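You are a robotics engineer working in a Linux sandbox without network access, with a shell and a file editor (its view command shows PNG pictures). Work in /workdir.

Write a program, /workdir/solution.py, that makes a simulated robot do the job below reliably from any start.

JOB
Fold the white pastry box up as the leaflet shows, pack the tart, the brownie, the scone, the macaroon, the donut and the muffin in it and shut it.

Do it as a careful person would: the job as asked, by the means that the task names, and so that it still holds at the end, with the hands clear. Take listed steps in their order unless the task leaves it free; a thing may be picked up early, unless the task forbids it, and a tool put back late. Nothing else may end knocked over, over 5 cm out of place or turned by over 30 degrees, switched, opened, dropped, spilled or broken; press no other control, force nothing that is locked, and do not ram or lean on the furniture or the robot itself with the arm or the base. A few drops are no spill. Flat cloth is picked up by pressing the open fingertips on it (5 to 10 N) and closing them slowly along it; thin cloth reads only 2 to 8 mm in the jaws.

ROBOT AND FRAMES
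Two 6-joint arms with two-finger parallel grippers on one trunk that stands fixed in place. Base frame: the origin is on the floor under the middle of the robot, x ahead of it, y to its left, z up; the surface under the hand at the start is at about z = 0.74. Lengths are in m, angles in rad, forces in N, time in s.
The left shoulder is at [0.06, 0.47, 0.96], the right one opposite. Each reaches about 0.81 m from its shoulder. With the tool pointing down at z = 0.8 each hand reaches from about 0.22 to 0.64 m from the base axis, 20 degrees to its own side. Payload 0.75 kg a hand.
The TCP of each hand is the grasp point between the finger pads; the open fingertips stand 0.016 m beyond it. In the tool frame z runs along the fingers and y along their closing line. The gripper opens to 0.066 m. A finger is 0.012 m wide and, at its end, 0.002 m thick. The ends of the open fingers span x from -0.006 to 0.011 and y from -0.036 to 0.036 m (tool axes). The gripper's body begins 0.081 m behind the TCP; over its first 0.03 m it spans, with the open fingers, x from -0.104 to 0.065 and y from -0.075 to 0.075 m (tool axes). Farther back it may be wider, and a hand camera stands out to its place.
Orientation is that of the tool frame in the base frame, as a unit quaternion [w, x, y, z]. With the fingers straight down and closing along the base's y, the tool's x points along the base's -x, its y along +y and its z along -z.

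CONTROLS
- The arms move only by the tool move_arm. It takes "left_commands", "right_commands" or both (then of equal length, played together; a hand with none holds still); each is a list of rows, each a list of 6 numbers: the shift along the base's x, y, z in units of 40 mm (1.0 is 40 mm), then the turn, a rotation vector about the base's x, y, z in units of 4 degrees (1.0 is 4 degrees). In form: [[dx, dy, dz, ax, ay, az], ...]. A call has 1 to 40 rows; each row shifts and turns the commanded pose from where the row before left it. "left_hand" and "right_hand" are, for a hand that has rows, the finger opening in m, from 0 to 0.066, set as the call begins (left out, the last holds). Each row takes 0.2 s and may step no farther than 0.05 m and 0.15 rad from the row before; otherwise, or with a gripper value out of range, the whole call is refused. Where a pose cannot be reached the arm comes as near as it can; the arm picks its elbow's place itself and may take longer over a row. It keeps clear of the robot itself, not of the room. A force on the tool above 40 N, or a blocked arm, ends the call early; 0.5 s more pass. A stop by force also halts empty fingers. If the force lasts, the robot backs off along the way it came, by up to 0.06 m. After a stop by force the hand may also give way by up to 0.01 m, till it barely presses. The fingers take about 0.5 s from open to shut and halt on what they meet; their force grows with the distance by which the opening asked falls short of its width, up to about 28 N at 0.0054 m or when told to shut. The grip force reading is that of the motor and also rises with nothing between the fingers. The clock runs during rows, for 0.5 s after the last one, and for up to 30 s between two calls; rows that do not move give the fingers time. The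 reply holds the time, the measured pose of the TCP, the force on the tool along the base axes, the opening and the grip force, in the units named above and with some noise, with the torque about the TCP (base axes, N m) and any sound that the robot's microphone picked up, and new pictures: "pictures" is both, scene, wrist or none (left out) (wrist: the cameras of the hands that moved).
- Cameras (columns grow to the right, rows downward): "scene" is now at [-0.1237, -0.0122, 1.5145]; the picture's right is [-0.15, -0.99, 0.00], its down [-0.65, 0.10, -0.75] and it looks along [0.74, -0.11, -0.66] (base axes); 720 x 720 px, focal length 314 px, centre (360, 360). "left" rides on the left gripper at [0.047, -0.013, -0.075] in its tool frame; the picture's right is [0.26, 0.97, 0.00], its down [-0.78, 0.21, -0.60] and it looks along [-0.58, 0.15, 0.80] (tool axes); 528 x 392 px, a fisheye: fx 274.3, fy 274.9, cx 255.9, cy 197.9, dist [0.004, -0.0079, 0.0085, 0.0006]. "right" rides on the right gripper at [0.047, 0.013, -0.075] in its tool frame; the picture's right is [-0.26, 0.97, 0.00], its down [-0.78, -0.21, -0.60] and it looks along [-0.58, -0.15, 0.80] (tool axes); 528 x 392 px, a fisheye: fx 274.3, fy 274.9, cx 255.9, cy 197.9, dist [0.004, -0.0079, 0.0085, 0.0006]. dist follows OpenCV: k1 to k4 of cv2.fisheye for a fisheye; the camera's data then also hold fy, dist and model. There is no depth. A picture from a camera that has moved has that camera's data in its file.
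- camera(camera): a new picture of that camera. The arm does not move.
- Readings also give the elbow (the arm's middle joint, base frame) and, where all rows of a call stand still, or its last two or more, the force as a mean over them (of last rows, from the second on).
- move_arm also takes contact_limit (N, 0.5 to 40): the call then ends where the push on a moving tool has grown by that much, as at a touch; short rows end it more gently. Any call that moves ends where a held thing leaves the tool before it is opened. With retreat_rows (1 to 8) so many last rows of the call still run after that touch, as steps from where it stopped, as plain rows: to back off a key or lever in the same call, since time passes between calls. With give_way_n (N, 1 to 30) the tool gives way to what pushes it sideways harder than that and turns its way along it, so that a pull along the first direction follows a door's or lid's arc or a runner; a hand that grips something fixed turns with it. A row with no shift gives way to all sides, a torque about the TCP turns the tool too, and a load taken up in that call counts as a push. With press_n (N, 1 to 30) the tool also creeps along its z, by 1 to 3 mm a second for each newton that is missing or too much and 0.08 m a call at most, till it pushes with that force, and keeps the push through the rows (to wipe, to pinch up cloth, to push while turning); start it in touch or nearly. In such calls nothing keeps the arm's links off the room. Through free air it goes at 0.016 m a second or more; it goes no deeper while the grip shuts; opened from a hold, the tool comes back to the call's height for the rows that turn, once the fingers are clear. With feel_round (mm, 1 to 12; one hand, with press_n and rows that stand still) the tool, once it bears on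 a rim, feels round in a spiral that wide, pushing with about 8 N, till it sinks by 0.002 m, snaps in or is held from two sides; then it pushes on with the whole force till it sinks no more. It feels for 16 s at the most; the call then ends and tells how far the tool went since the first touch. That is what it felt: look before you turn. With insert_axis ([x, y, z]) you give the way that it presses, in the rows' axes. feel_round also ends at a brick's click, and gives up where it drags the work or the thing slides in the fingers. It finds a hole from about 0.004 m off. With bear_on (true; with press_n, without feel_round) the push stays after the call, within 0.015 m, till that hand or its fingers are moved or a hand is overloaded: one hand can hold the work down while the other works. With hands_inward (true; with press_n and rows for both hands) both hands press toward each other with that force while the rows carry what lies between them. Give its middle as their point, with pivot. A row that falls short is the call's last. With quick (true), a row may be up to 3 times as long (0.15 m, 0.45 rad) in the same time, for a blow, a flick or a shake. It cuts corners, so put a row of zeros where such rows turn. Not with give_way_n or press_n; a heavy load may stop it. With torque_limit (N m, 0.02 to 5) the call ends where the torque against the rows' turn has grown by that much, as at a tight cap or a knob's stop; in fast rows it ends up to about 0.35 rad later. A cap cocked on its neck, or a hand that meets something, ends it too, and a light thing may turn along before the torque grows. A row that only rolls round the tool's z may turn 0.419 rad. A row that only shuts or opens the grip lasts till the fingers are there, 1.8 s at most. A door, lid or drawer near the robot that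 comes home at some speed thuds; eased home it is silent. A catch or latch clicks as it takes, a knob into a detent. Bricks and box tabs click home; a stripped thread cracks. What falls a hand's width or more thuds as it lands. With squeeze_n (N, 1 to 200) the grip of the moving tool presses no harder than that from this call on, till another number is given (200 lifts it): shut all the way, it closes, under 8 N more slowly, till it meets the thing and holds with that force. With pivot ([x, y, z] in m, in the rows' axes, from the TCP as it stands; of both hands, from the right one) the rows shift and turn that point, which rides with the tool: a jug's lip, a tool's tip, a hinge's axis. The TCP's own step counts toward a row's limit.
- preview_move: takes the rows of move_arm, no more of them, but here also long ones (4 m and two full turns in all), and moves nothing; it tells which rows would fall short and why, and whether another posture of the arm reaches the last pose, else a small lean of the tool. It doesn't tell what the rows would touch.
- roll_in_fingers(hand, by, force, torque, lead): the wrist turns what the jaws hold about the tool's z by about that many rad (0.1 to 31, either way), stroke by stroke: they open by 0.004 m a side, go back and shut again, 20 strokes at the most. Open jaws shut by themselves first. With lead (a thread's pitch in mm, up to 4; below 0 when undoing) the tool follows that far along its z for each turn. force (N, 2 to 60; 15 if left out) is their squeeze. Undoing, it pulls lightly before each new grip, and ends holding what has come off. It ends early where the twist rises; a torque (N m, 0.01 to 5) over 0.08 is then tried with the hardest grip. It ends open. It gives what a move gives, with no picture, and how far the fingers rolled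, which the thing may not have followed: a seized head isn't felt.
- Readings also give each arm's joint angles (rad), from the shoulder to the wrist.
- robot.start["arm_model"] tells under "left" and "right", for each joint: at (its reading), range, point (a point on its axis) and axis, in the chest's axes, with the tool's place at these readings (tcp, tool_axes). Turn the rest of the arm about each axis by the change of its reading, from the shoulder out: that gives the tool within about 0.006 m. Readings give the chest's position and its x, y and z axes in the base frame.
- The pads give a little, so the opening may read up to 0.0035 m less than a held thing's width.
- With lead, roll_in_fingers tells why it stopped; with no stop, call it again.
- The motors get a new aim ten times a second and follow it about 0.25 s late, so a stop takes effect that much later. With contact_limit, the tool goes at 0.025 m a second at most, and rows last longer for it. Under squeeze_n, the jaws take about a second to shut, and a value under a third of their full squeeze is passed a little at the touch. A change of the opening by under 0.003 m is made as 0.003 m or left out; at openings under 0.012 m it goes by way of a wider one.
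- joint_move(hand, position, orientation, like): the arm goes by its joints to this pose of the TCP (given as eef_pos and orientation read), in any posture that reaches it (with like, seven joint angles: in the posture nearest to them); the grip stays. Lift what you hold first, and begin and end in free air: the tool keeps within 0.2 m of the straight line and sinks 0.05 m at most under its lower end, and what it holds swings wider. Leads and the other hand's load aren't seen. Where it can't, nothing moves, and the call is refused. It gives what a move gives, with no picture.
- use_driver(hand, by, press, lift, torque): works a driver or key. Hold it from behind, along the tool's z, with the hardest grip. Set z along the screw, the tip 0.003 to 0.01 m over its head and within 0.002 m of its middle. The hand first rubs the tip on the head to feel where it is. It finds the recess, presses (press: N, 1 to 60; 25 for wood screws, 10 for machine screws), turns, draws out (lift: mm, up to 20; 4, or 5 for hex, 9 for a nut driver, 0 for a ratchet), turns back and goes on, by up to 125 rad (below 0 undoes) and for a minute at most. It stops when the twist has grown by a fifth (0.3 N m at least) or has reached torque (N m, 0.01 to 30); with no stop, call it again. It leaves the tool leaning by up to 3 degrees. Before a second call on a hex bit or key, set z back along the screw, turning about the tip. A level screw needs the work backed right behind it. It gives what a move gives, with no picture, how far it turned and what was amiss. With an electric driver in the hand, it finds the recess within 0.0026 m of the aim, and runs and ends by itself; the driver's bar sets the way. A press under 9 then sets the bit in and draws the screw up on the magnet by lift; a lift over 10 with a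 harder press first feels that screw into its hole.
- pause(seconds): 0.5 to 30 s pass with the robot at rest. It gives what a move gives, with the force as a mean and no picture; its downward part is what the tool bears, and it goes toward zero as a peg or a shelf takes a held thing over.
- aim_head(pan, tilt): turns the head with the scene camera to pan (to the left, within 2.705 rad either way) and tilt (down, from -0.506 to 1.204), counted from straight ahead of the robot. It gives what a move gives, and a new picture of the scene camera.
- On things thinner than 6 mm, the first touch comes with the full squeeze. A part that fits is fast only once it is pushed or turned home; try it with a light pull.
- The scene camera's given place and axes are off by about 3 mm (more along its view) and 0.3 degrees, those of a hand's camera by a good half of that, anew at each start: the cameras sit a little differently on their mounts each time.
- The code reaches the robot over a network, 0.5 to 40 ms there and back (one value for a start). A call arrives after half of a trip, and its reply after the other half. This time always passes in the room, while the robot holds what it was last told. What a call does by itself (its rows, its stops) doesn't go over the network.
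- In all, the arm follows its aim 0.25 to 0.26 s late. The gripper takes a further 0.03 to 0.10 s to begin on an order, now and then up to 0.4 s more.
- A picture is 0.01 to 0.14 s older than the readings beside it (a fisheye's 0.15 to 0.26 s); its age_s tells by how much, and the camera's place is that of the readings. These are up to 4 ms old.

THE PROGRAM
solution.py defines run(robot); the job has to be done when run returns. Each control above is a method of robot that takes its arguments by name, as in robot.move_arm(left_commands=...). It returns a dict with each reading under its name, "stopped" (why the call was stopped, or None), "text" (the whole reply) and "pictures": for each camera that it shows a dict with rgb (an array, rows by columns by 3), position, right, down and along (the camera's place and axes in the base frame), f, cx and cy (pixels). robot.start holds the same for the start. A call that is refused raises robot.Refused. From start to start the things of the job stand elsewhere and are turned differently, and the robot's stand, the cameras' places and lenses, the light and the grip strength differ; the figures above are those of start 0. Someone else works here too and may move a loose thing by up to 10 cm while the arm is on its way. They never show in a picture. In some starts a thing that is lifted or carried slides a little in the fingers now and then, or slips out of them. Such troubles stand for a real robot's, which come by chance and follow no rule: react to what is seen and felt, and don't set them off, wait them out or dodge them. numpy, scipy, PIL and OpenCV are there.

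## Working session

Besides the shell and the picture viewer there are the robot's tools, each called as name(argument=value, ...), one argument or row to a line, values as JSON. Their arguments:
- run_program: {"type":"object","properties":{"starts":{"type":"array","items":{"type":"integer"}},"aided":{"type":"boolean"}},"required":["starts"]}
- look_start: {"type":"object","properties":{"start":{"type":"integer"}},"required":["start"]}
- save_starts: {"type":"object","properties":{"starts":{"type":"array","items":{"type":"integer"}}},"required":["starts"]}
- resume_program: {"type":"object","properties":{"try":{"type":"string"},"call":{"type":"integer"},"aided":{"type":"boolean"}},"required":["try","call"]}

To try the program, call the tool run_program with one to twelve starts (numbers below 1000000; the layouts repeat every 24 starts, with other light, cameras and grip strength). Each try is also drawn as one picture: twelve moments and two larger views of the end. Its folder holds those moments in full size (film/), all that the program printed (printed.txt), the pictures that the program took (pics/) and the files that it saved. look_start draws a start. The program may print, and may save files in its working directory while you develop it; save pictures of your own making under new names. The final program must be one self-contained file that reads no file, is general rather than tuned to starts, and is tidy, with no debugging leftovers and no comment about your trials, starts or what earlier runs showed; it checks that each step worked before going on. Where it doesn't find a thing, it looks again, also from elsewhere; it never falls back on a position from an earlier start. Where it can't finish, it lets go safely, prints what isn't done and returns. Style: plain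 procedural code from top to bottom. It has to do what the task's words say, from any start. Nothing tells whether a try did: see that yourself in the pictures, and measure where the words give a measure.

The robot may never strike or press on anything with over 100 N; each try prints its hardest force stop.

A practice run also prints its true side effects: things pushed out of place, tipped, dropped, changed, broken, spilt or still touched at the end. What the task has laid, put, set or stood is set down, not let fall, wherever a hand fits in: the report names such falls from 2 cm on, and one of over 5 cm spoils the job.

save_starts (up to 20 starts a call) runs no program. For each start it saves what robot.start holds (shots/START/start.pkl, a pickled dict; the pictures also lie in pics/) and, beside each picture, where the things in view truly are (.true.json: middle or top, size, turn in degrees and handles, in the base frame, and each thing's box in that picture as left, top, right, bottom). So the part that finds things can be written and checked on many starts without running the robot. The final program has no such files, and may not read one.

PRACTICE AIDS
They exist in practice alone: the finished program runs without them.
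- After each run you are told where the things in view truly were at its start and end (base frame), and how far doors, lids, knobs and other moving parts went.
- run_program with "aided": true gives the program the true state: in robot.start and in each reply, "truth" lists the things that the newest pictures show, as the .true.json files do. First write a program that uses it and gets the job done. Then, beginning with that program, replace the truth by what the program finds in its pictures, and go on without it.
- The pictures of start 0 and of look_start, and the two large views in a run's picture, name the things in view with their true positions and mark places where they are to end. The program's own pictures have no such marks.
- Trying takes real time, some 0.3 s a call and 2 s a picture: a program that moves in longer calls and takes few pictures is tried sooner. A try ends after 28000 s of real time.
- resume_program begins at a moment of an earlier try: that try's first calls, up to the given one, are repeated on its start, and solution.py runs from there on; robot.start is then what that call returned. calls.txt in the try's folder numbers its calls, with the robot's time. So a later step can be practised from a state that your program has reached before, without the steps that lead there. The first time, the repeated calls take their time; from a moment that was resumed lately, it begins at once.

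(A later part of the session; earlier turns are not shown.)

```bash
cd /workdir; cat dev/p7_fold.py
```

```text
# ---------------------------------------------------------------- working at a crease
# A spot is a place on a crease with a way to stand over it: the jaws close across the crease, `finger`
# is the outer one, and the tool leans along the crease. Depths run inward from the crease, heights up
# from the table; a tilt leans the hand's body inward.

def crease_spot(name, offset, finger, lean):
    _, crease, reach, _ = PANELS[name]
    inward = -box_way(*reach)
    along = np.cross(inward, UP)
    tool = turn(inward, lean) @ tool_axes(np.arctan2(along[1], along[0]) + (np.pi if finger > 0 else 0))
    return {'at': box_point(*crease) + offset * along, 'inward': inward, 'along': along, 'tool': tool, 'finger': finger}


def inner_tip(spot, opening):
    """The inner fingertip in the tool frame; the outer one for an opening below zero."""
    return lowest_corner(spot['tool'], -spot['finger'] * opening / 2)


def inner_pose(spot, depth, height, tilt, opening):
    tool = turn(-spot['along'], tilt) @ spot['tool']
    return tip_pose(spot['at'] + depth * spot['inward'] + height * UP, tool, inner_tip(spot, opening))


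def outer_pose(spot, depth, height, tilt, opening):
    return inner_pose(spot, depth, height, tilt, -opening)


def tip_heights(hand, spot):
    """Heights of the inner and the outer fingertip over the table."""
    return np.array([tip_now(hand, inner_tip(spot, s * jaws(hand)[0]))[2] - TABLE for s in (1, -1)])


def tip_depth(hand, spot):
    return (tip_now(hand, inner_tip(spot, jaws(hand)[0])) - spot['at']) @ spot['inward']


def pin(hand, spot, depth, height, tilt, opening, force, share=1.0, shove=0.0, degrees=4.0, **options):
    """Press with the inner fingertip, which bears `share` of the force; the outer one bears the rest.
    The hand also shoves inward with so many newtons."""
    push = pressing(1.0, inner_tip(spot, (2 * share - 1) * opening), shove * spot['inward'] - force * UP)
    move({hand: [inner_pose(spot, depth, height, tilt, opening)]}, push={hand: push}, step=0.004, degrees=degrees, **options)


def check_jaws(hand, what, low=0.0004, high=0.003):
    if not low <= jaws(hand)[0] <= high:
        raise Mishap(f'{what} is not in the jaws')


def grasp_card(hand, pose, what, *limits):
    move({hand: [pose]}, step=0.01)
    set_jaws(hand, 0.0, rows=4)
    check_jaws(hand, what, *limits)


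def spring_back(degrees):
    """The angle a crease keeps after it was bent this far."""
    return max(0.0, 0.55 * (degrees - 12))


# ---------------------------------------------------------------- the side walls

SIDES = ('side+', 'side-')
SWEEP_OPENING = 0.03
PINCHES = ((11.5, 0), (11.5, 0), (13, -2), (10, 2), (12, 0), (9, -2), (13, 2))


def twisted_spot(name, option, degrees):
    spot = crease_spot(name, *option)
    return dict(spot, tool=turn(UP, degrees) @ spot['tool'])


def lift_need(name):
    return need('left', product(np.arange(-0.08, 0.081, 0.02), (1, -1), (0, 6, -6, 12, -12)),
                lambda *option: [inner_pose(crease_spot(name, *option), 0.008, 0.0, tilt, OPEN) for tilt in (-4, 12, 28)],
                lambda offset, finger, lean: (offset / 0.2) ** 2 + (lean / 12) ** 2)


def land(spot):
    """Touch the card with the inner fingertip and the table with the outer one, and slide that one up against the
    wall's edge. Returns the heights at which the inner and the outer one touched."""
    move({'left': [inner_pose(spot, 0.008, 0.009, 2, OPEN)]}, step=0.006)
    pin('left', spot, 0.008, 0.0, 2, OPEN, 10, wait=1)
    inner = tip_heights('left', spot)[0]
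    move({'left': [inner_pose(spot, 0.008, 0.011, -4.5, OPEN)]}, step=0.004, touching=('left',))
    pin('left', spot, 0.008, 0.004, -4.5, OPEN, 8, share=0, wait=1)
    outer, aim = tip_heights('left', spot)[1], OPEN - WALL + 0.002
    for shove in (4, 8, 12):
        pin('left', spot, aim, 0.004, -4.5, OPEN, 8, share=0, shove=shove, wait=1)
        if tip_depth('left', spot) > aim - 0.001:
            break
    return np.array([inner, outer])


def pinch_up(spot, touch, squeeze):
    """Pin the floor with the inner fingertip, squeeze the wall's edge with the outer one and tilt the hand.
    Returns the angle at which the wall is held at the end, 0 if it has slipped off."""
    tilt, depth = -np.degrees((touch[0] - touch[1]) / OPEN) - 0.2, tip_depth('left', spot)
    for _ in range(3):
        pin('left', spot, depth, touch[0], tilt, OPEN, 24, share=0.55, shove=2, degrees=1, wait=1)
        error = np.diff(tip_heights('left', spot) - touch)[0]
        if -0.0006 < error < 0.0002:
            break
        tilt -= np.degrees(error / OPEN)
    shift_aim('left', np.outer([1, 1, 0, 0, 0], 0.001 * spot['inward']), squeeze_n=squeeze, left_hand=WALL - 0.004)
    depth = tip_depth('left', spot)
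    pin('left', spot, depth + 0.001, touch[0], tilt - 0.4, jaws('left')[0], 26, share=0.25, shove=2.5, wait=1)
    for tilt in (0.5, 27):
        pin('left', spot, depth + 0.001, touch[0], tilt, jaws('left')[0], 25, shove=2.5, degrees=5)
    opening, force = jaws('left')
    reached = np.degrees(np.arcsin(np.clip((tip_heights('left', spot)[1] - touch[1]) / WALL, 0, 1)))
    move({'left': [inner_pose(spot, depth, 0.008, tilt, opening)]}, touching=('left',), step=0.004, wait=1)
    move({'left': [inner_pose(spot, 0.008, 0.018, 0, OPEN)]}, grip={'left': OPEN}, squeeze_n=200, look=True)
    return reached if force > 2 and opening > WALL - 0.002 else 0.0


def lift_side(name):
    """Pinch a side wall off the table till a fingertip fits under its edge. Each pinch sets the crease a little;
    the squeeze and the twist of the jaws vary, since the card's edge slips from too light and from too hard a grip."""
    rest('right')
    for number, (squeeze, twist) in enumerate(PINCHES):
        option = settle(lift_need(name))
        pose = inner_pose(twisted_spot(name, option, twist), 0.008, 0.018, 0, OPEN)
        if not number or distance_to('left', pose) > 0.035:
            approach('left', pose, OPEN)
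        spot, before = twisted_spot(name, option, twist), crease_angle(name)
        felt = pinch_up(spot, land(spot), squeeze)
        set_creases({name: max(before, spring_back(felt))}, 0.05)
        look_close('left')
        if crease_angle(name) > (10 if number < 3 else 7.5):
            return
    raise Mishap('the side wall stays on the table')


def sweep_pose(spot, angle, bite, tilt):
    """The outer finger carries a wall at this angle, with the wall's edge `bite` above the fingertip."""
    angle, lean = np.radians(angle), np.radians(min(-tilt, 90 - angle))
    height = max(WALL * np.sin(angle) - bite * np.cos(lean) + CARD, 0.002)
    return outer_pose(spot, bite * np.sin(lean) - WALL * np.cos(angle), height, tilt, SWEEP_OPENING)


def sweep_need(name):
    """The finger is best set near the front, where the other hand holds the box against its push."""
    front = -PANELS[name][2][0]
    return need('left', product(front * np.array([0.075, 0.05, 0.025, 0.0]), (1, -1), range(-40, 41, 10), (-18, -12)),
                lambda *option: [sweep_pose(crease_spot(name, *option[:3]), angle, 0.012, option[3]) for angle in (0, 90, 150)],
                lambda offset, finger, lean, tilt: (front * offset / 0.075 - 1) ** 2 * 0.7 + (lean / 55) ** 2 + ((tilt + 18) / 25) ** 2,
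                SWEEP_OPENING)


def sweep_over(spot, tilt, start):
    """Get the outer finger under a wall's edge, carry the wall over, press it down and let it spring back.
    Returns whether it went nearly flat."""
    finger, bite = inner_tip(spot, -SWEEP_OPENING), np.clip(WALL * np.sin(np.radians(start)), 0.004, 0.014)
    tcp, tool = sweep_pose(spot, start, bite, tilt)
    move({'left': [(tcp - 0.009 * spot['inward'], tool)]}, push={'left': pressing(2, finger)}, step=0.006, wait=1)
    move({'left': [(tcp, tool)]}, push={'left': pressing(5, finger, spot['inward'])}, step=0.003, wait=1)
    rising = [sweep_pose(spot, angle, bite + 0.002, tilt) for angle in np.arange(start + 8, max(60, start + 9), 8)]
    move({'left': rising}, push={'left': pressing(4, finger, spot['inward'])}, step=0.012)
    poses = [sweep_pose(spot, angle, 0.014, tilt) for angle in range(70, 161, 10)]
    move({'left': poses[int(max(0, start - 55) / 10):]}, touching=('left',), step=0.012)
    for _ in range(10):
        height = tip_heights('left', spot)[1]
        if height < 0.0095:
            break
        angle = 183 - np.degrees(np.arcsin(np.clip((height - 0.002) / 0.042, 0, 1)))
        move({'left': [sweep_pose(spot, angle, 0.011, tilt)]}, push={'left': pressing(25, finger)}, wait=8)
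    flat = tip_heights('left', spot)[1] < 0.014
    move({'left': poses[-2::-1] + [raised(poses[0], 0.09)]}, touching=('left',), step=0.015, look=True)
    return flat


def fold_side(name):
    if crease_angle(name) < 7.5:
        lift_side(name)
    *option, tilt = hold_for(sweep_need(name), FRONT_HOLDS)
    spot, start = crease_spot(name, *option), crease_angle(name)
    tcp, tool = sweep_pose(spot, start, 0.0, tilt)
    approach('left', (tcp - 0.01 * spot['inward'] + 0.012 * UP, tool), SWEEP_OPENING)
    flat = sweep_over(crease_spot(name, *option), tilt, start)
    ears = family(name)[1:]
    outcomes = [dict(zip([name] + ears, angles)) for angles in ((90, -41, -41), (45, 0, 0), (25, 0, 0), (start / 2, 0, 0))]
    if judge('left', outcomes) != 0 or not flat:
        raise Mishap('the side wall does not stand')


def side_needs(name, more=()):
    return [lift_need(name)] + with_holder([sweep_need(name), *more], FRONT_HOLDS)


def easier_side():
    """The side wall for which the flat blank can be placed better."""
    find_pastries()
    return min(SIDES, key=lambda name: best_place(side_needs(name), False, np.zeros(len(state['loose']), bool))[0])


# ---------------------------------------------------------------- the ears

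EARS = ('back ear-', 'front ear-', 'front ear+', 'back ear+')
EAR_PINCH = ((0.034, 0.044), (0.0, 0.046), (-0.014, 0.04), (-0.024, 0.03), (-0.03, 0.018), (-0.034, 0.003))


def ear_pose(name, flip, lean, angle, height=0.036, slant=4):
    """The jaws hold an ear, bent by this angle, near its free end; the side wall is held nearly upright."""
    end, inward = box_way(*PANELS[name][2]), -box_way(*PANELS[PANELS[name][0]][2])
    swing = turn(np.cross(inward, UP), slant) @ turn(np.cross(end, inward), angle)
    tool = tool_axes(np.arctan2(end[1], end[0]) + flip * np.pi, end, lean)
    hinge = box_point(0, 0, CARD) + EAR_Y * end - SIDE_X * inward
    return tip_pose(hinge + swing @ (0.04 * end + height * UP), swing @ tool)


def ear_need(name):
    return need('left', product((0, 1), range(-20, 21, 5)), lambda *option: [ear_pose(name, *option, angle) for angle in range(-30, 151, 30)],
                lambda flip, lean: (lean / 30) ** 2, 0.02)


def fold_ear(name):
    """Take an ear by its faces and turn it in, well past the square."""
    option = hold_for(ear_need(name), FRONT_HOLDS)
    start = np.clip(crease_angle(name), -30, 90)
    approach('left', ear_pose(name, *option, start, 0.07), 0.055)
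    try:
        grasp_card('left', ear_pose(name, *option, start), 'the ear')
        move({'left': [ear_pose(name, *option, angle) for angle in np.arange(152, start, -8)[::-1]]}, degrees=8.2, touching=('left',), wait=2)
        check_jaws('left', 'the ear')
    except Mishap:
        let_go()
        approach('left', ear_pose(name, *option, 30, 0.1), OPEN)
        judge('left', [{name: angle} for angle in (-41, -10, 20, 50, 78)])
        raise
    move({'left': [ear_pose(name, *option, angle, slant=(angle - 112) / 8) for angle in range(144, 79, -8)]}, degrees=8.2, touching=('left',))
    set_jaws('left', 0.025)
    move({'left': [ear_pose(name, *option, 80, 0.075, 0)]})
    set_creases({name: 78})


def squeeze_pose(name, finger, lean, beyond, opening, height=0.03):
    """The outer finger lies outside a side wall, `beyond` the crease of one of its ears."""
    side = PANELS[name][0]
    spot = crease_spot(side, (EAR_Y + beyond) * PANELS[name][2][1] * PANELS[side][2][0], finger, lean)
    return outer_pose(spot, -0.001 - min(opening / 8, 0.003), height, 0, opening)


def squeeze_need(name):
    return need('left', product((1, -1), range(-20, 21, 10)), lambda *option: [squeeze_pose(name, *option, *step) for step in EAR_PINCH[::2]],
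                lambda finger, lean: (lean / 30) ** 2, 0.04)


def squeeze_ear(name):
    """Press a back ear flat against its side wall, so that it springs back no farther than the box's end."""
    option = hold_for(squeeze_need(name), FRONT_HOLDS)
    approach('left', squeeze_pose(name, *option, *EAR_PINCH[0], 0.075), EAR_PINCH[0][1])
    for beyond, opening in EAR_PINCH:
        move({'left': [squeeze_pose(name, *option, beyond, opening)]}, grip={'left': opening}, touching=('left',), step=0.01, wait=1)
    set_jaws('left', 0.0, rows=10)
    check_jaws('left', 'the ear', 0.0022, 0.01)
    for beyond, opening in EAR_PINCH[-3:0:-1]:
        move({'left': [squeeze_pose(name, *option, beyond, opening)]}, grip={'left': opening}, touching=('left',), step=0.01)
    move({'left': [squeeze_pose(name, *option, 0.02, 0.046, height) for height in (0.03, 0.075)]})
    set_creases({name: 95})


def ear_needs():
    return [ear_need(name) for name in EARS] + [squeeze_need(name) for name in EARS[::3]]


# ---------------------------------------------------------------- the front wall
# Paths: depth and height of a fingertip, and for the roll also the tilt and the opening.

FRONT_LIFT = 12
RAISE_PATH = ((-0.115, 0.012), (-0.088, 0.012), (-0.078, 0.035), (-0.06, 0.053), (-0.035, 0.064), (-0.002, 0.066))
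ROLL_PATH = ((-0.1, 0.046, -30, 0.02), (-0.08, 0.052, -30, 0.02), (-0.06, 0.072, -30, 0.02), (-0.036, 0.086, -30, 0.02),
             (-0.02, 0.09, -30, 0.046), (0.0, 0.092, -30, 0.046), (0.019, 0.087, -30, 0.046), (0.031, 0.076, -30, 0.046),
             (0.0375, 0.064, -30, 0.046), (0.038, 0.054, -26, 0.045), (0.033, 0.039, -20, 0.038), (0.028, 0.032, -16, 0.032),
             (0.023, 0.027, -12, 0.026), (0.017, 0.023, -8, 0.02), (0.011, 0.021, -5, 0.013),
             (0.024, 0.018, -3, 0.03), (0.024, 0.005, -3, 0.03))


def side_grasp(sign, y, flip, lean, lift, height=0.028):
    """The jaws hold a side wall while the box's front is lifted by so many degrees about its back crease."""
    pose = tip_pose(box_point(sign * SIDE_X, y, height), tool_axes(box_heading(90 + 180 * flip), box_way(0, -1), lean))
    return turned_pose(pose, box_point(0, END_Y), turn(box_way(-1, 0), lift))


def front_need(poses_of, opening, keep_off=None):
    """The right hand works at the front crease; `poses_of` gives its poses for a spot."""
    return need('right', product((0.0, 0.012, -0.012), (1, -1), range(-40, 41, 10)), lambda *option: poses_of(crease_spot('front', *option)),
                lambda offset, finger, lean: (offset / 0.12) ** 2 + (lean / 55) ** 2, opening, keep_off)


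def raise_poses(spot, path=RAISE_PATH):
    rise = 2 * END_Y * np.sin(np.radians(FRONT_LIFT))
    return [outer_pose(spot, depth + 0.004, height + rise, -25, SWEEP_OPENING) for depth, height in path]


def raise_needs():
    grasp = need('left', product((-1, 1), (0.0, 0.025), (0, 1), (25, 15, 35)),
                 lambda *option: [side_grasp(*option, lift) for lift in (0, FRONT_LIFT)],
                 lambda sign, y, flip, lean: ((lean - 25) / 40) ** 2 + 4 * y, 0.01)
    return [front_need(raise_poses, SWEEP_OPENING), grasp]


def raise_front():
    """The left hand lifts the box's front by a side wall; the right one gets a finger under the front wall and stands it up."""
    needs = raise_needs()
    option, grasp = settle(*needs), insist(needs[1])
    approach('left', side_grasp(*grasp, 0, 0.07), 0.04)
    grasp_card('left', side_grasp(*grasp, 0), 'the side wall')
    state['arm']['left']['holds'] = 'wall'
    approach('right', raise_poses(crease_spot('front', *option), [(-0.125, 0.02)])[0], SWEEP_OPENING)
    spot = crease_spot('front', *option)
    poses = raise_poses(spot)
    move({'right': raise_poses(spot, [(-0.125, 0.012)])})
    move({'left': [side_grasp(*grasp, lift) for lift in (4, 8, FRONT_LIFT)]}, step=0.008, touching=('left',))
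    move({'right': poses[:2]}, step=0.008, touching=('right',))
    move({'right': poses[2:]}, push={'right': pressing(2, inner_tip(spot, -SWEEP_OPENING), spot['inward'])}, step=0.008, wait=8)
    move({'right': raise_poses(spot, ((-0.03, 0.085), (-0.06, 0.11), (-0.1, 0.11)))})
    move({'left': [side_grasp(*grasp, lift) for lift in (8, 4, 0)]}, step=0.008, touching=('left',))
    set_jaws('left', 0.03)
    state['arm']['left']['holds'] = None
    move({'left': [side_grasp(*grasp, 0, 0.08)]})
    move({'right': raise_poses(spot, [(-0.11, 0.07)])}, look=True)
    judge('right', [{'front': angle} for angle in (36, 18, 0)])
    if crease_angle('front') < 25:
        raise Mishap('the front wall stays down')


def roll_poses(spot):
    return [inner_pose(spot, *step) for step in ROLL_PATH]


def roll_need():
    return front_need(lambda spot: roll_poses(spot)[::2] + [outer_pose(spot, 0.0, 0.0, 0, 0.007)], 0.04)


def press_tabs_home(option, squeeze):
    """Squeeze the rolled wall lightly and stroke it downward, so that its tabs slide into their slots."""
    move({'right': [outer_pose(crease_spot('front', *option), -0.009, 0.02, 0, 0.024)]}, grip={'right': 0.024}, squeeze_n=200, step=0.004)
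    spot = crease_spot('front', *option)
    move({'right': [outer_pose(spot, -0.0012, 0.02, 0, 0.007)]}, grip={'right': 0.0}, squeeze_n=squeeze, wait=7, touching=('right',))
    move({'right': [outer_pose(spot, -0.0012, 0.008, 0, 0.007)]}, push={'right': pressing(2 * squeeze)}, step=0.002, wait=3)


def roll_front():
    """The inner finger rolls the inner wall over the ears while the outer one keeps the front wall upright."""
    if crease_angle('front') < 25:
        raise_front()
    option, clicks = hold_for(roll_need(), FLOOR_HOLDS), state['clicks']
    approach('right', inner_pose(crease_spot('front', *option), -0.11, 0.085, -30, 0.02), 0.02, height=0.11)
    spot = crease_spot('front', *option)
    for pose, (_, height, _, opening) in zip(roll_poses(spot), ROLL_PATH[:-2]):
        push = pressing(2.5, inner_tip(spot, opening), spot['inward'] if height > 0.07 else -UP)
        move({'right': [pose]}, grip={'right': opening}, push={'right': push}, step=0.008, wait=1)
    move({'right': roll_poses(spot)[-2:]}, grip={'right': 0.03}, touching=('right',), step=0.004, wait=1)
    for opening in (0.02, 0.012, 0.0):
        move({'right': [outer_pose(spot, -0.002, 0.005, -3, opening)]}, grip={'right': opening}, touching=('right',), wait=5)
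    for squeeze in (7, 10, 14):
        if state['clicks'] < clicks + 2:
            press_tabs_home(option, squeeze)
    move({'right': [outer_pose(spot, -0.012, height, 0, 0.03) for height in (0.015, 0.03, 0.09)]}, grip={'right': 0.03}, squeeze_n=200,
         touching=('right',), step=0.01, look=True)
    if state['clicks'] == clicks:
        judge('right', [dict(zip(family('front'), angles)) for angles in ((40, 0, 10), (42, 10, 40), (45, 35, 55), (90, 74, 105))])
        raise Mishap('the tabs did not click home')
    set_creases({'front': 90, 'top': 88, 'inner': 92}, 0.005)
    set_creases(dict.fromkeys(SIDES + EARS[1:3], 90), 0.005)


def front_needs():
    return raise_needs() + with_holder([roll_need()], FLOOR_HOLDS)
```

```bash
cd /workdir; cat dev/p6_hold.py
```

```text
# ---------------------------------------------------------------- keeping the box in sight

def set_creases(degrees, spread=0.07):
    """Note new angles of creases. Those known only roughly are springy, and each picture may correct them."""
    for name, angle in degrees.items():
        reset([CREASE[name]], np.radians(angle), spread)
        state['springy'][name] = spread > 0.01


def crease_angle(name):
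    return np.degrees(state['x'][CREASE[name]])


def fit_scene(view, moved=0.01):
    """Fit the box to a picture of the scene camera, searching widely if it is not where it was."""
    loosen(BOX, [moved, moved, 4 * moved])
    loosen([CREASE[name] for name, springy in state['springy'].items() if springy and state['cov'][CREASE[name], CREASE[name]] < 0.003], 0.05)
    count, share = fit_view(view, (8, 5, 3, 2, 2))
    if share < 0.7:
        near = dict(view)
        loosen(BOX, [0.1, 0.1, 0.4])
        found, wide = fit_view(view, (5, 3, 2, 2), search_box(view))
        if wide < share + 0.15 or found < count:
            view.update(near)
    accept(view)


def fit_close(view):
    loosen(BOX, [0.004, 0.004, 0.016])
    count, share = fit_view(view, (16, 10, 6, 4, 3, 2))
    if count >= 15 and share > 0.4:
        accept(view)


def look_over(moved=0.01):
    view = snapshot('scene')
    fit_scene(view, moved)
    return view


def look_close(hand):
    """Fit the box to the picture that came with the hand's last move, after a look from above."""
    view, before = hand_view(hand), state['x'][BOX].copy()
    look_over()
    fit_close(view)
    if np.abs((state['x'][BOX] - before) / [0.025, 0.025, 0.2]).max() > 1:
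        raise Mishap('the box has been moved')


def approach(hand, pose, opening, **options):
    """Travel to a pose beside the work and look from there."""
    make_way(hand, pose)
    travel(hand, pose, grip={hand: opening}, squeeze_n=200, look=True, **options)
    look_close(hand)


def judge(hand, candidates):
    """Which of some sets of crease angles the hand's last picture and one from above bear out; returns its number."""
    close, above = hand_view(hand), snapshot('scene')
    weights = 1 + np.isin(MARKS['panel'], [panel for name in candidates[0] for panel in family(name)])
    prior, fits, scores = {'fit': (state['x'], state['cov'])}, [], []
    for degrees in candidates:
        accept(prior)
        set_creases(degrees, 0.1)
        fit_scene(above)
        fit_close(close)
        fits.append({'fit': (state['x'], state['cov'])})
        scores.append(sum(weights @ (2 * view['met'] - view['wanted']) for view in (above, close)))
    state['scores'] = scores
    accept(fits[np.argmax(scores)])
    return np.argmax(scores)


# ---------------------------------------------------------------- holding and sliding the box

FRONT_HOLDS = [(x, -0.182) for x in (0, 0.03, -0.03, 0.06, -0.06)]
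FLOOR_HOLDS = [(x, y) for y in (0.02, 0.045, 0.07) for x in (0, 0.025, -0.025)]
DRAG_HOLDS = [(0, y) for y in (0, 0.03, -0.03, 0.06, -0.06)]


def lowest_corner(tool, y):
    """The corner of a fingertip that meets a level surface first."""
    slope = np.clip(-tool[2, 0] / 0.05, -1, 1)
    return np.array([0.004 + 0.005 * slope, y, 0.016])


def outward_heading(hand, place):
    return np.arctan2(place[1] - SHOULDER[hand][1], place[0] - SHOULDER[hand][0])


def hold_pose(place, heading, lean):
    """Both open fingertips stand on a place, given in the box frame."""
    tool = tool_axes(box_heading(heading), about_z(box_heading(heading))[:, 0], lean)
    return tip_pose(box_point(*place), tool, lowest_corner(tool, 0.0))


def hold_need(hand, places):
    def dislike(place, heading, lean):
        swing = wrap(box_heading(heading) - outward_heading(hand, box_point(*place)))
        return 0.03 * places.index(place) + 0.3 * swing ** 2 + ((lean - 38) / 70) ** 2

    ahead = 15 * round(np.degrees(outward_heading(hand, (0.4, 0.1)) - box_heading(0)) / 15)
    return need(hand, product(places, range(ahead - 75, ahead + 76, 15), (5, 15, 24, 32, 39, 46)), lambda *option: [hold_pose(*option)],
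                dislike, OPEN, joined(standing_card(), packed_pastries()))


def with_holder(needs, places):
    """The needs of one hand, and the other hand's need to hold the box down meanwhile at one of the places."""
    holder = hold_need(other(needs[0]['hand']), places)
    centres, radii = arm_balls(holder['hand'], *need_poses(holder, state['x'][BOX]), OPEN)
    for wanted in needs:
        gaps = [gap_between((centres[:, 0, :-5], radii[:-5]), option_balls(wanted, state['x'][BOX], k)) for k in range(len(wanted['options']))]
        wanted['holder'], wanted['nearness'] = holder, (0.05 - np.array(gaps)) / 0.035
    return needs + [holder]


def turned_pose(pose, pivot, swing):
    return pivot + swing @ (pose[0] - pivot), swing @ pose[1]


def hold(hand, pose, force):
    """Touch down with each fingertip in turn to find the level, then press with both. Returns the levelled pose."""
    make_way(hand, pose)
    travel(hand, (pose[0] + 0.012 * UP, pose[1]), grip={hand: OPEN}, squeeze_n=200)
    middle, axis, touch = pose[0] + pose[1] @ lowest_corner(pose[1], 0.0), np.cross(UP, pose[1][:, 1]), []
    for s in (1, -1):
        corner, (tcp, tool) = lowest_corner(pose[1], s * OPEN / 2), turned_pose(pose, middle, turn(axis, 3.5 * s))
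        move({hand: [(tcp + 0.003 * UP, tool)]}, push={hand: pressing(9, corner)}, step=0.004, wait=1)
        touch.append(tip_now(hand, corner)[2])
    state['touch'] = touch
    pose = turned_pose(pose, middle, turn(axis, np.clip(np.degrees((touch[1] - touch[0]) / OPEN), -3, 3)))
    move({hand: [(pose[0] + 0.008 * UP, pose[1])]}, touching=(hand,), degrees=2)
    bear_down(hand, pose, pressing(force, lowest_corner(pose[1], 0.0)))
    return pose


def hold_for(wanted, places):
    """Have the other hand hold the box down at one of the places, clear of the work. Returns the option for that work."""
    worker, hand = wanted['hand'], other(wanted['hand'])
    option = settle(*with_holder([wanted], places))
    avoid = option_balls(wanted, state['x'][BOX], wanted['options'].index(option))
    if is_pressing(hand):
        if state['held at'] in places and gap_between(standing_arm(hand), avoid) > 0.025:
            return option
        lift_off(hand)
    holder = hold_need(hand, places)
    best, _, trouble, _ = weigh(holder, state['x'][BOX], avoid)
    if trouble > 1.2:
        raise Mishap('the other hand finds no place to hold the box')
    pose, state['held at'] = hold_pose(*holder['options'][best]), holder['options'][best][0]
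    if is_pressing(worker):
        lift_off(worker)
    if gap_between(arm_balls(hand, *raised(pose, 0.06), OPEN), standing_arm(worker)) < 0.03:
        rest(worker)
    hold(hand, pose, 23)
    return option


def carried_along(pose, change):
    """Where a pose goes when the box shifts and turns by `change`."""
    middle, swing = box_point(0, 0), about_z(change[2])
    return swing @ (pose[0] - middle) + middle + [change[0], change[1], 0], swing @ pose[1]


def standing_walls():
    return [name for name in SIDES + ('front',) if crease_angle(name) > 75]


def wall_grasp(name, offset, finger, lean, height=0.03):
    return inner_pose(crease_spot(name, offset, finger, lean), 0.001, height, 0, 0.0)


def wall_need(hand):
    lid = card_points('back')
    return need(hand, product(standing_walls(), (0.0, 0.03, -0.03, 0.06, -0.06), (1, -1), range(-40, 41, 10)),
                lambda *option: [wall_grasp(*option), wall_grasp(*option, 0.07)],
                lambda name, offset, finger, lean: (offset / 0.15) ** 2 + (lean / 55) ** 2, 0.03, (lid, np.zeros(len(lid))))


def can_carry():
    return standing_walls() and any(best_option(wall_need(hand), [state['x'][BOX]])[0] < TOO_HARD for hand in HANDS)


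def carry_box(hand, option, change):
    """Take a standing wall by its faces, and shift and turn the box by it."""
    approach(hand, wall_grasp(*option, 0.07), 0.036)
    tcp, tool = wall_grasp(*option)
    grasp_card(hand, (tcp, tool), 'the wall', 0.0004, 0.009)
    poses = [carried_along((tcp + 0.003 * UP, tool), share * change) for share in np.linspace(0, 1, 11)]
    state['x'][BOX] += change
    move({hand: poses + [wall_grasp(*option)]}, touching=(hand,), step=0.012, degrees=4, wait=1)
    set_jaws(hand, 0.03)
    move({hand: [wall_grasp(*option, 0.08)]})
    look_over(0.02)


def drag_box(hand, option, change):
    """Shift the box under two fingertips. It cannot be turned that way."""
    tcp, tool = hold(hand, hold_pose(*option), 14)
    way = np.r_[change[:2], 0.0]
    move({hand: [(tcp + way + 0.004 * unit(way), tool)]}, push={hand: pressing(14, lowest_corner(tool, 0.0), 0.3 * unit(way) - UP)}, step=0.01)
    state['x'][BOX] += change
    lift_off(hand, 0.07)
    look_over()


def plan_leg(target):
    """How a hand can take the box to a pose, or a part of the way: by a wall if it can, else by dragging it."""
    change = np.r_[target[:2] - state['x'][BOX[:2]], wrap(target[2] - state['x'][BOX[2]])]
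    for step in (carry_box, drag_box) if standing_walls() else (drag_box,):
        needs = {hand: wall_need(hand) if step is carry_box else hold_need(hand, DRAG_HOLDS) for hand in HANDS}
        for share in (1.0, 0.6, 0.3):
            leg = share * change * [1, 1, step is carry_box]
            path = state['x'][BOX] + np.outer((0, 0.5, 1), leg)
            cost, option, hand = min((*best_option(needs[hand], path), hand) for hand in HANDS)
            if cost < TOO_HARD:
                return step, hand, option, leg
    raise Mishap('no hand can move the box')


def move_box(target):
    """Bring the box to a new pose, in as many legs as the hands' reach asks for."""
    for _ in range(5):
        off = np.abs(np.r_[target[:2] - state['x'][BOX[:2]], wrap(target[2] - state['x'][BOX[2]])]) > [0.008, 0.01, 0.045]
        if not off[:2].any() and not (off[2] and standing_walls()):
            return
        step, hand, option, leg = plan_leg(target)
        if step is drag_box and not off[:2].any():
            return
        rest(other(hand))
        step(hand, option, leg)


# ---------------------------------------------------------------- making room for a step

def moved_points(points, boxes):
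    """Points given in the box frame, for each of many poses of the box."""
    c, s = np.cos(boxes[..., 2:]), np.sin(boxes[..., 2:])
    x, y = boxes[..., :1] + c * points[:, 0] - s * points[:, 1], boxes[..., 1:2] + s * points[:, 0] + c * points[:, 1]
    return np.stack([x, y, 0 * x + points[:, 2] + TABLE], -1)


def box_clearance(boxes, lifts_lid):
    """How well the box keeps on the table and off the leaflet and the platform at these poses; under 0 will not do."""
    card = in_box(card_points())[::2]
    placed = moved_points(card, boxes)
    floor = moved_points(np.array([(*corner, 0.0) for corner in PANELS['floor'][3]]), boxes)
    platform = np.where(lifts_lid | (card[:, 2] > 0.02), placed[..., 0] - PLATFORM_FRONT - 0.008, 1.0)
    return np.minimum(within_table(floor).min(-1) + 0.02, np.minimum(gap_to_leaflet(placed) - 0.014, platform).min(-1))


def lies_on_card(place):
    return hidden_by_box({'pos': place - 0.1 * UP}, frames_with({}), place[None], 0.0)[0]


def swept_places(paths, places, margin=0.0):
    """At which of some places the card would push a pastry on each of these paths, or bears it already."""
    card, centres = in_box(card_points()), pastry_balls(places)[0]
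    card, gaps = card[card[:, 2] < 0.04][::2], np.zeros(paths.shape[:2] + (len(centres),))
    for k in range(paths.shape[1]):
        gaps[:, k] = np.linalg.norm(moved_points(card, paths[:, k])[:, :, None, :2] - centres[:, :2], axis=-1).min(1)
    gaps -= PASTRY_RADIUS + margin
    pushed = (gaps[:, 1:-1].min(1) < np.minimum(0.002, gaps[:, 0] - 0.003)) | (gaps[:, -1] < 0.006)
    return pushed | np.array([lies_on_card(centre) for centre in centres], bool)


def crowded_pastries(boxes):
    """How many pastries would lie close beside the walls at each of these poses of the box."""
    offsets = loose_pastries()[0][:, :2] - boxes[:, None, :2]
    c, s = np.cos(boxes[:, 2:]), np.sin(boxes[:, 2:])
    beyond = np.maximum(np.abs(c * offsets[..., 0] + s * offsets[..., 1]), np.abs(c * offsets[..., 1] - s * offsets[..., 0])) - SIDE_X
    return np.clip((0.065 - beyond) / 0.03, 0, 1).sum(1)


def best_place(needs, lifts_lid, stuck):
    """The cost of the pose of the box that suits these needs best, the way there, and the pastries that are in the way.
    Those marked as stuck cannot be moved."""
    now, fees = state['x'][BOX].copy(), np.where(stuck, 12.0, 1.2)
    turns = np.radians(np.arange(-12, 49, 5)) if can_carry() else now[2]
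    grid = np.meshgrid(np.arange(0.28, 0.53, 0.0125), np.arange(-0.04, 0.33, 0.02), turns)
    boxes = np.vstack([now, np.stack(grid, -1).reshape(-1, 3)])
    boxes = boxes[box_clearance(boxes, lifts_lid) >= 0]
    paths = now + np.linspace(0, 1, 6)[:, None] * (boxes - now)[:, None]
    paths = paths[box_clearance(paths[:, 1:-1], False).min(1) > min(0.0, box_clearance(now, False)) - 0.012]
    if not len(paths):
        raise Mishap('there is no room for the box')
    swept, way = swept_places(paths, places_of(state['loose'])), np.linalg.norm((paths[:, -1] - now) * [1, 1, 0.1], axis=1)
    toll = 0.4 * (way > 0) + 1.5 * way + 0.8 * crowded_pastries(paths[:, -1])
    bound = toll + swept @ fees
    for wanted in needs:
        for k in np.flatnonzero(bound < bound.min() + 24):
            trouble = np.maximum(strain(wanted['hand'], *need_poses(wanted, paths[k, -1])).max(1), wanted['crowding'])
            bound[k] += (cost_of(trouble, 0.88) + wanted['dislike']).min()
    best = (np.inf, None, None)
    for k in np.argsort(bound)[:400]:
        if bound[k] >= best[0]:
            break
        weighed = [weigh(wanted, paths[k, -1], limit=0.88) for wanted in needs]
        blocked = np.any([swept[k]] + [entry[3] for entry in weighed], 0)
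        best = min(best, (toll[k] + blocked @ fees + sum(entry[1] for entry in weighed), k, blocked), key=lambda b: b[0])
    return best[0], paths[best[1]], best[2]


def in_the_way(needs, path, places):
    """At which places a pastry would hinder the box on this path, or the hands at its end."""
    hindering = swept_places(path[None], places, 0.008)[0]
    for wanted in needs:
        hindering |= gaps_to_each(option_balls(wanted, path[-1], weigh(wanted, path[-1], limit=0.88)[0]), pastry_balls(places)) < 0.014
    return hindering


def make_room(needs, lifts_lid=False):
    """Slide the box to where the hands can meet these needs; pastries in the way are set aside first."""
    let_go()
    find_pastries()
    stuck = np.zeros(len(state['loose']), bool)
    for _ in range(14):
        _, path, blocked = best_place(needs, lifts_lid, stuck)
        if not (blocked & ~stuck).any():
            break
        spots = free_spots()
        if set_aside([state['loose'][k] for k in np.flatnonzero(blocked)], spots, in_the_way(needs, path, spots), (0.38, -0.26)):
            find_pastries()
            stuck = np.zeros(len(state['loose']), bool)
        else:
            stuck |= blocked
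    if blocked.any():
        raise Mishap('pastries stay in the way')
    move_box(path[-1])


def insist(wanted):
    option = choose(wanted)
    if option is None:
        raise Mishap('the hands cannot reach the work')
    return option


def settle(*needs, lifts_lid=False):
    """The best option for the first need; room is made first if one of the needs cannot be met as things lie."""
    if any(choose(wanted) is None for wanted in needs) or box_clearance(state['x'][BOX], lifts_lid) < -0.008:
        make_room(needs, lifts_lid)
    return insist(needs[0])
```

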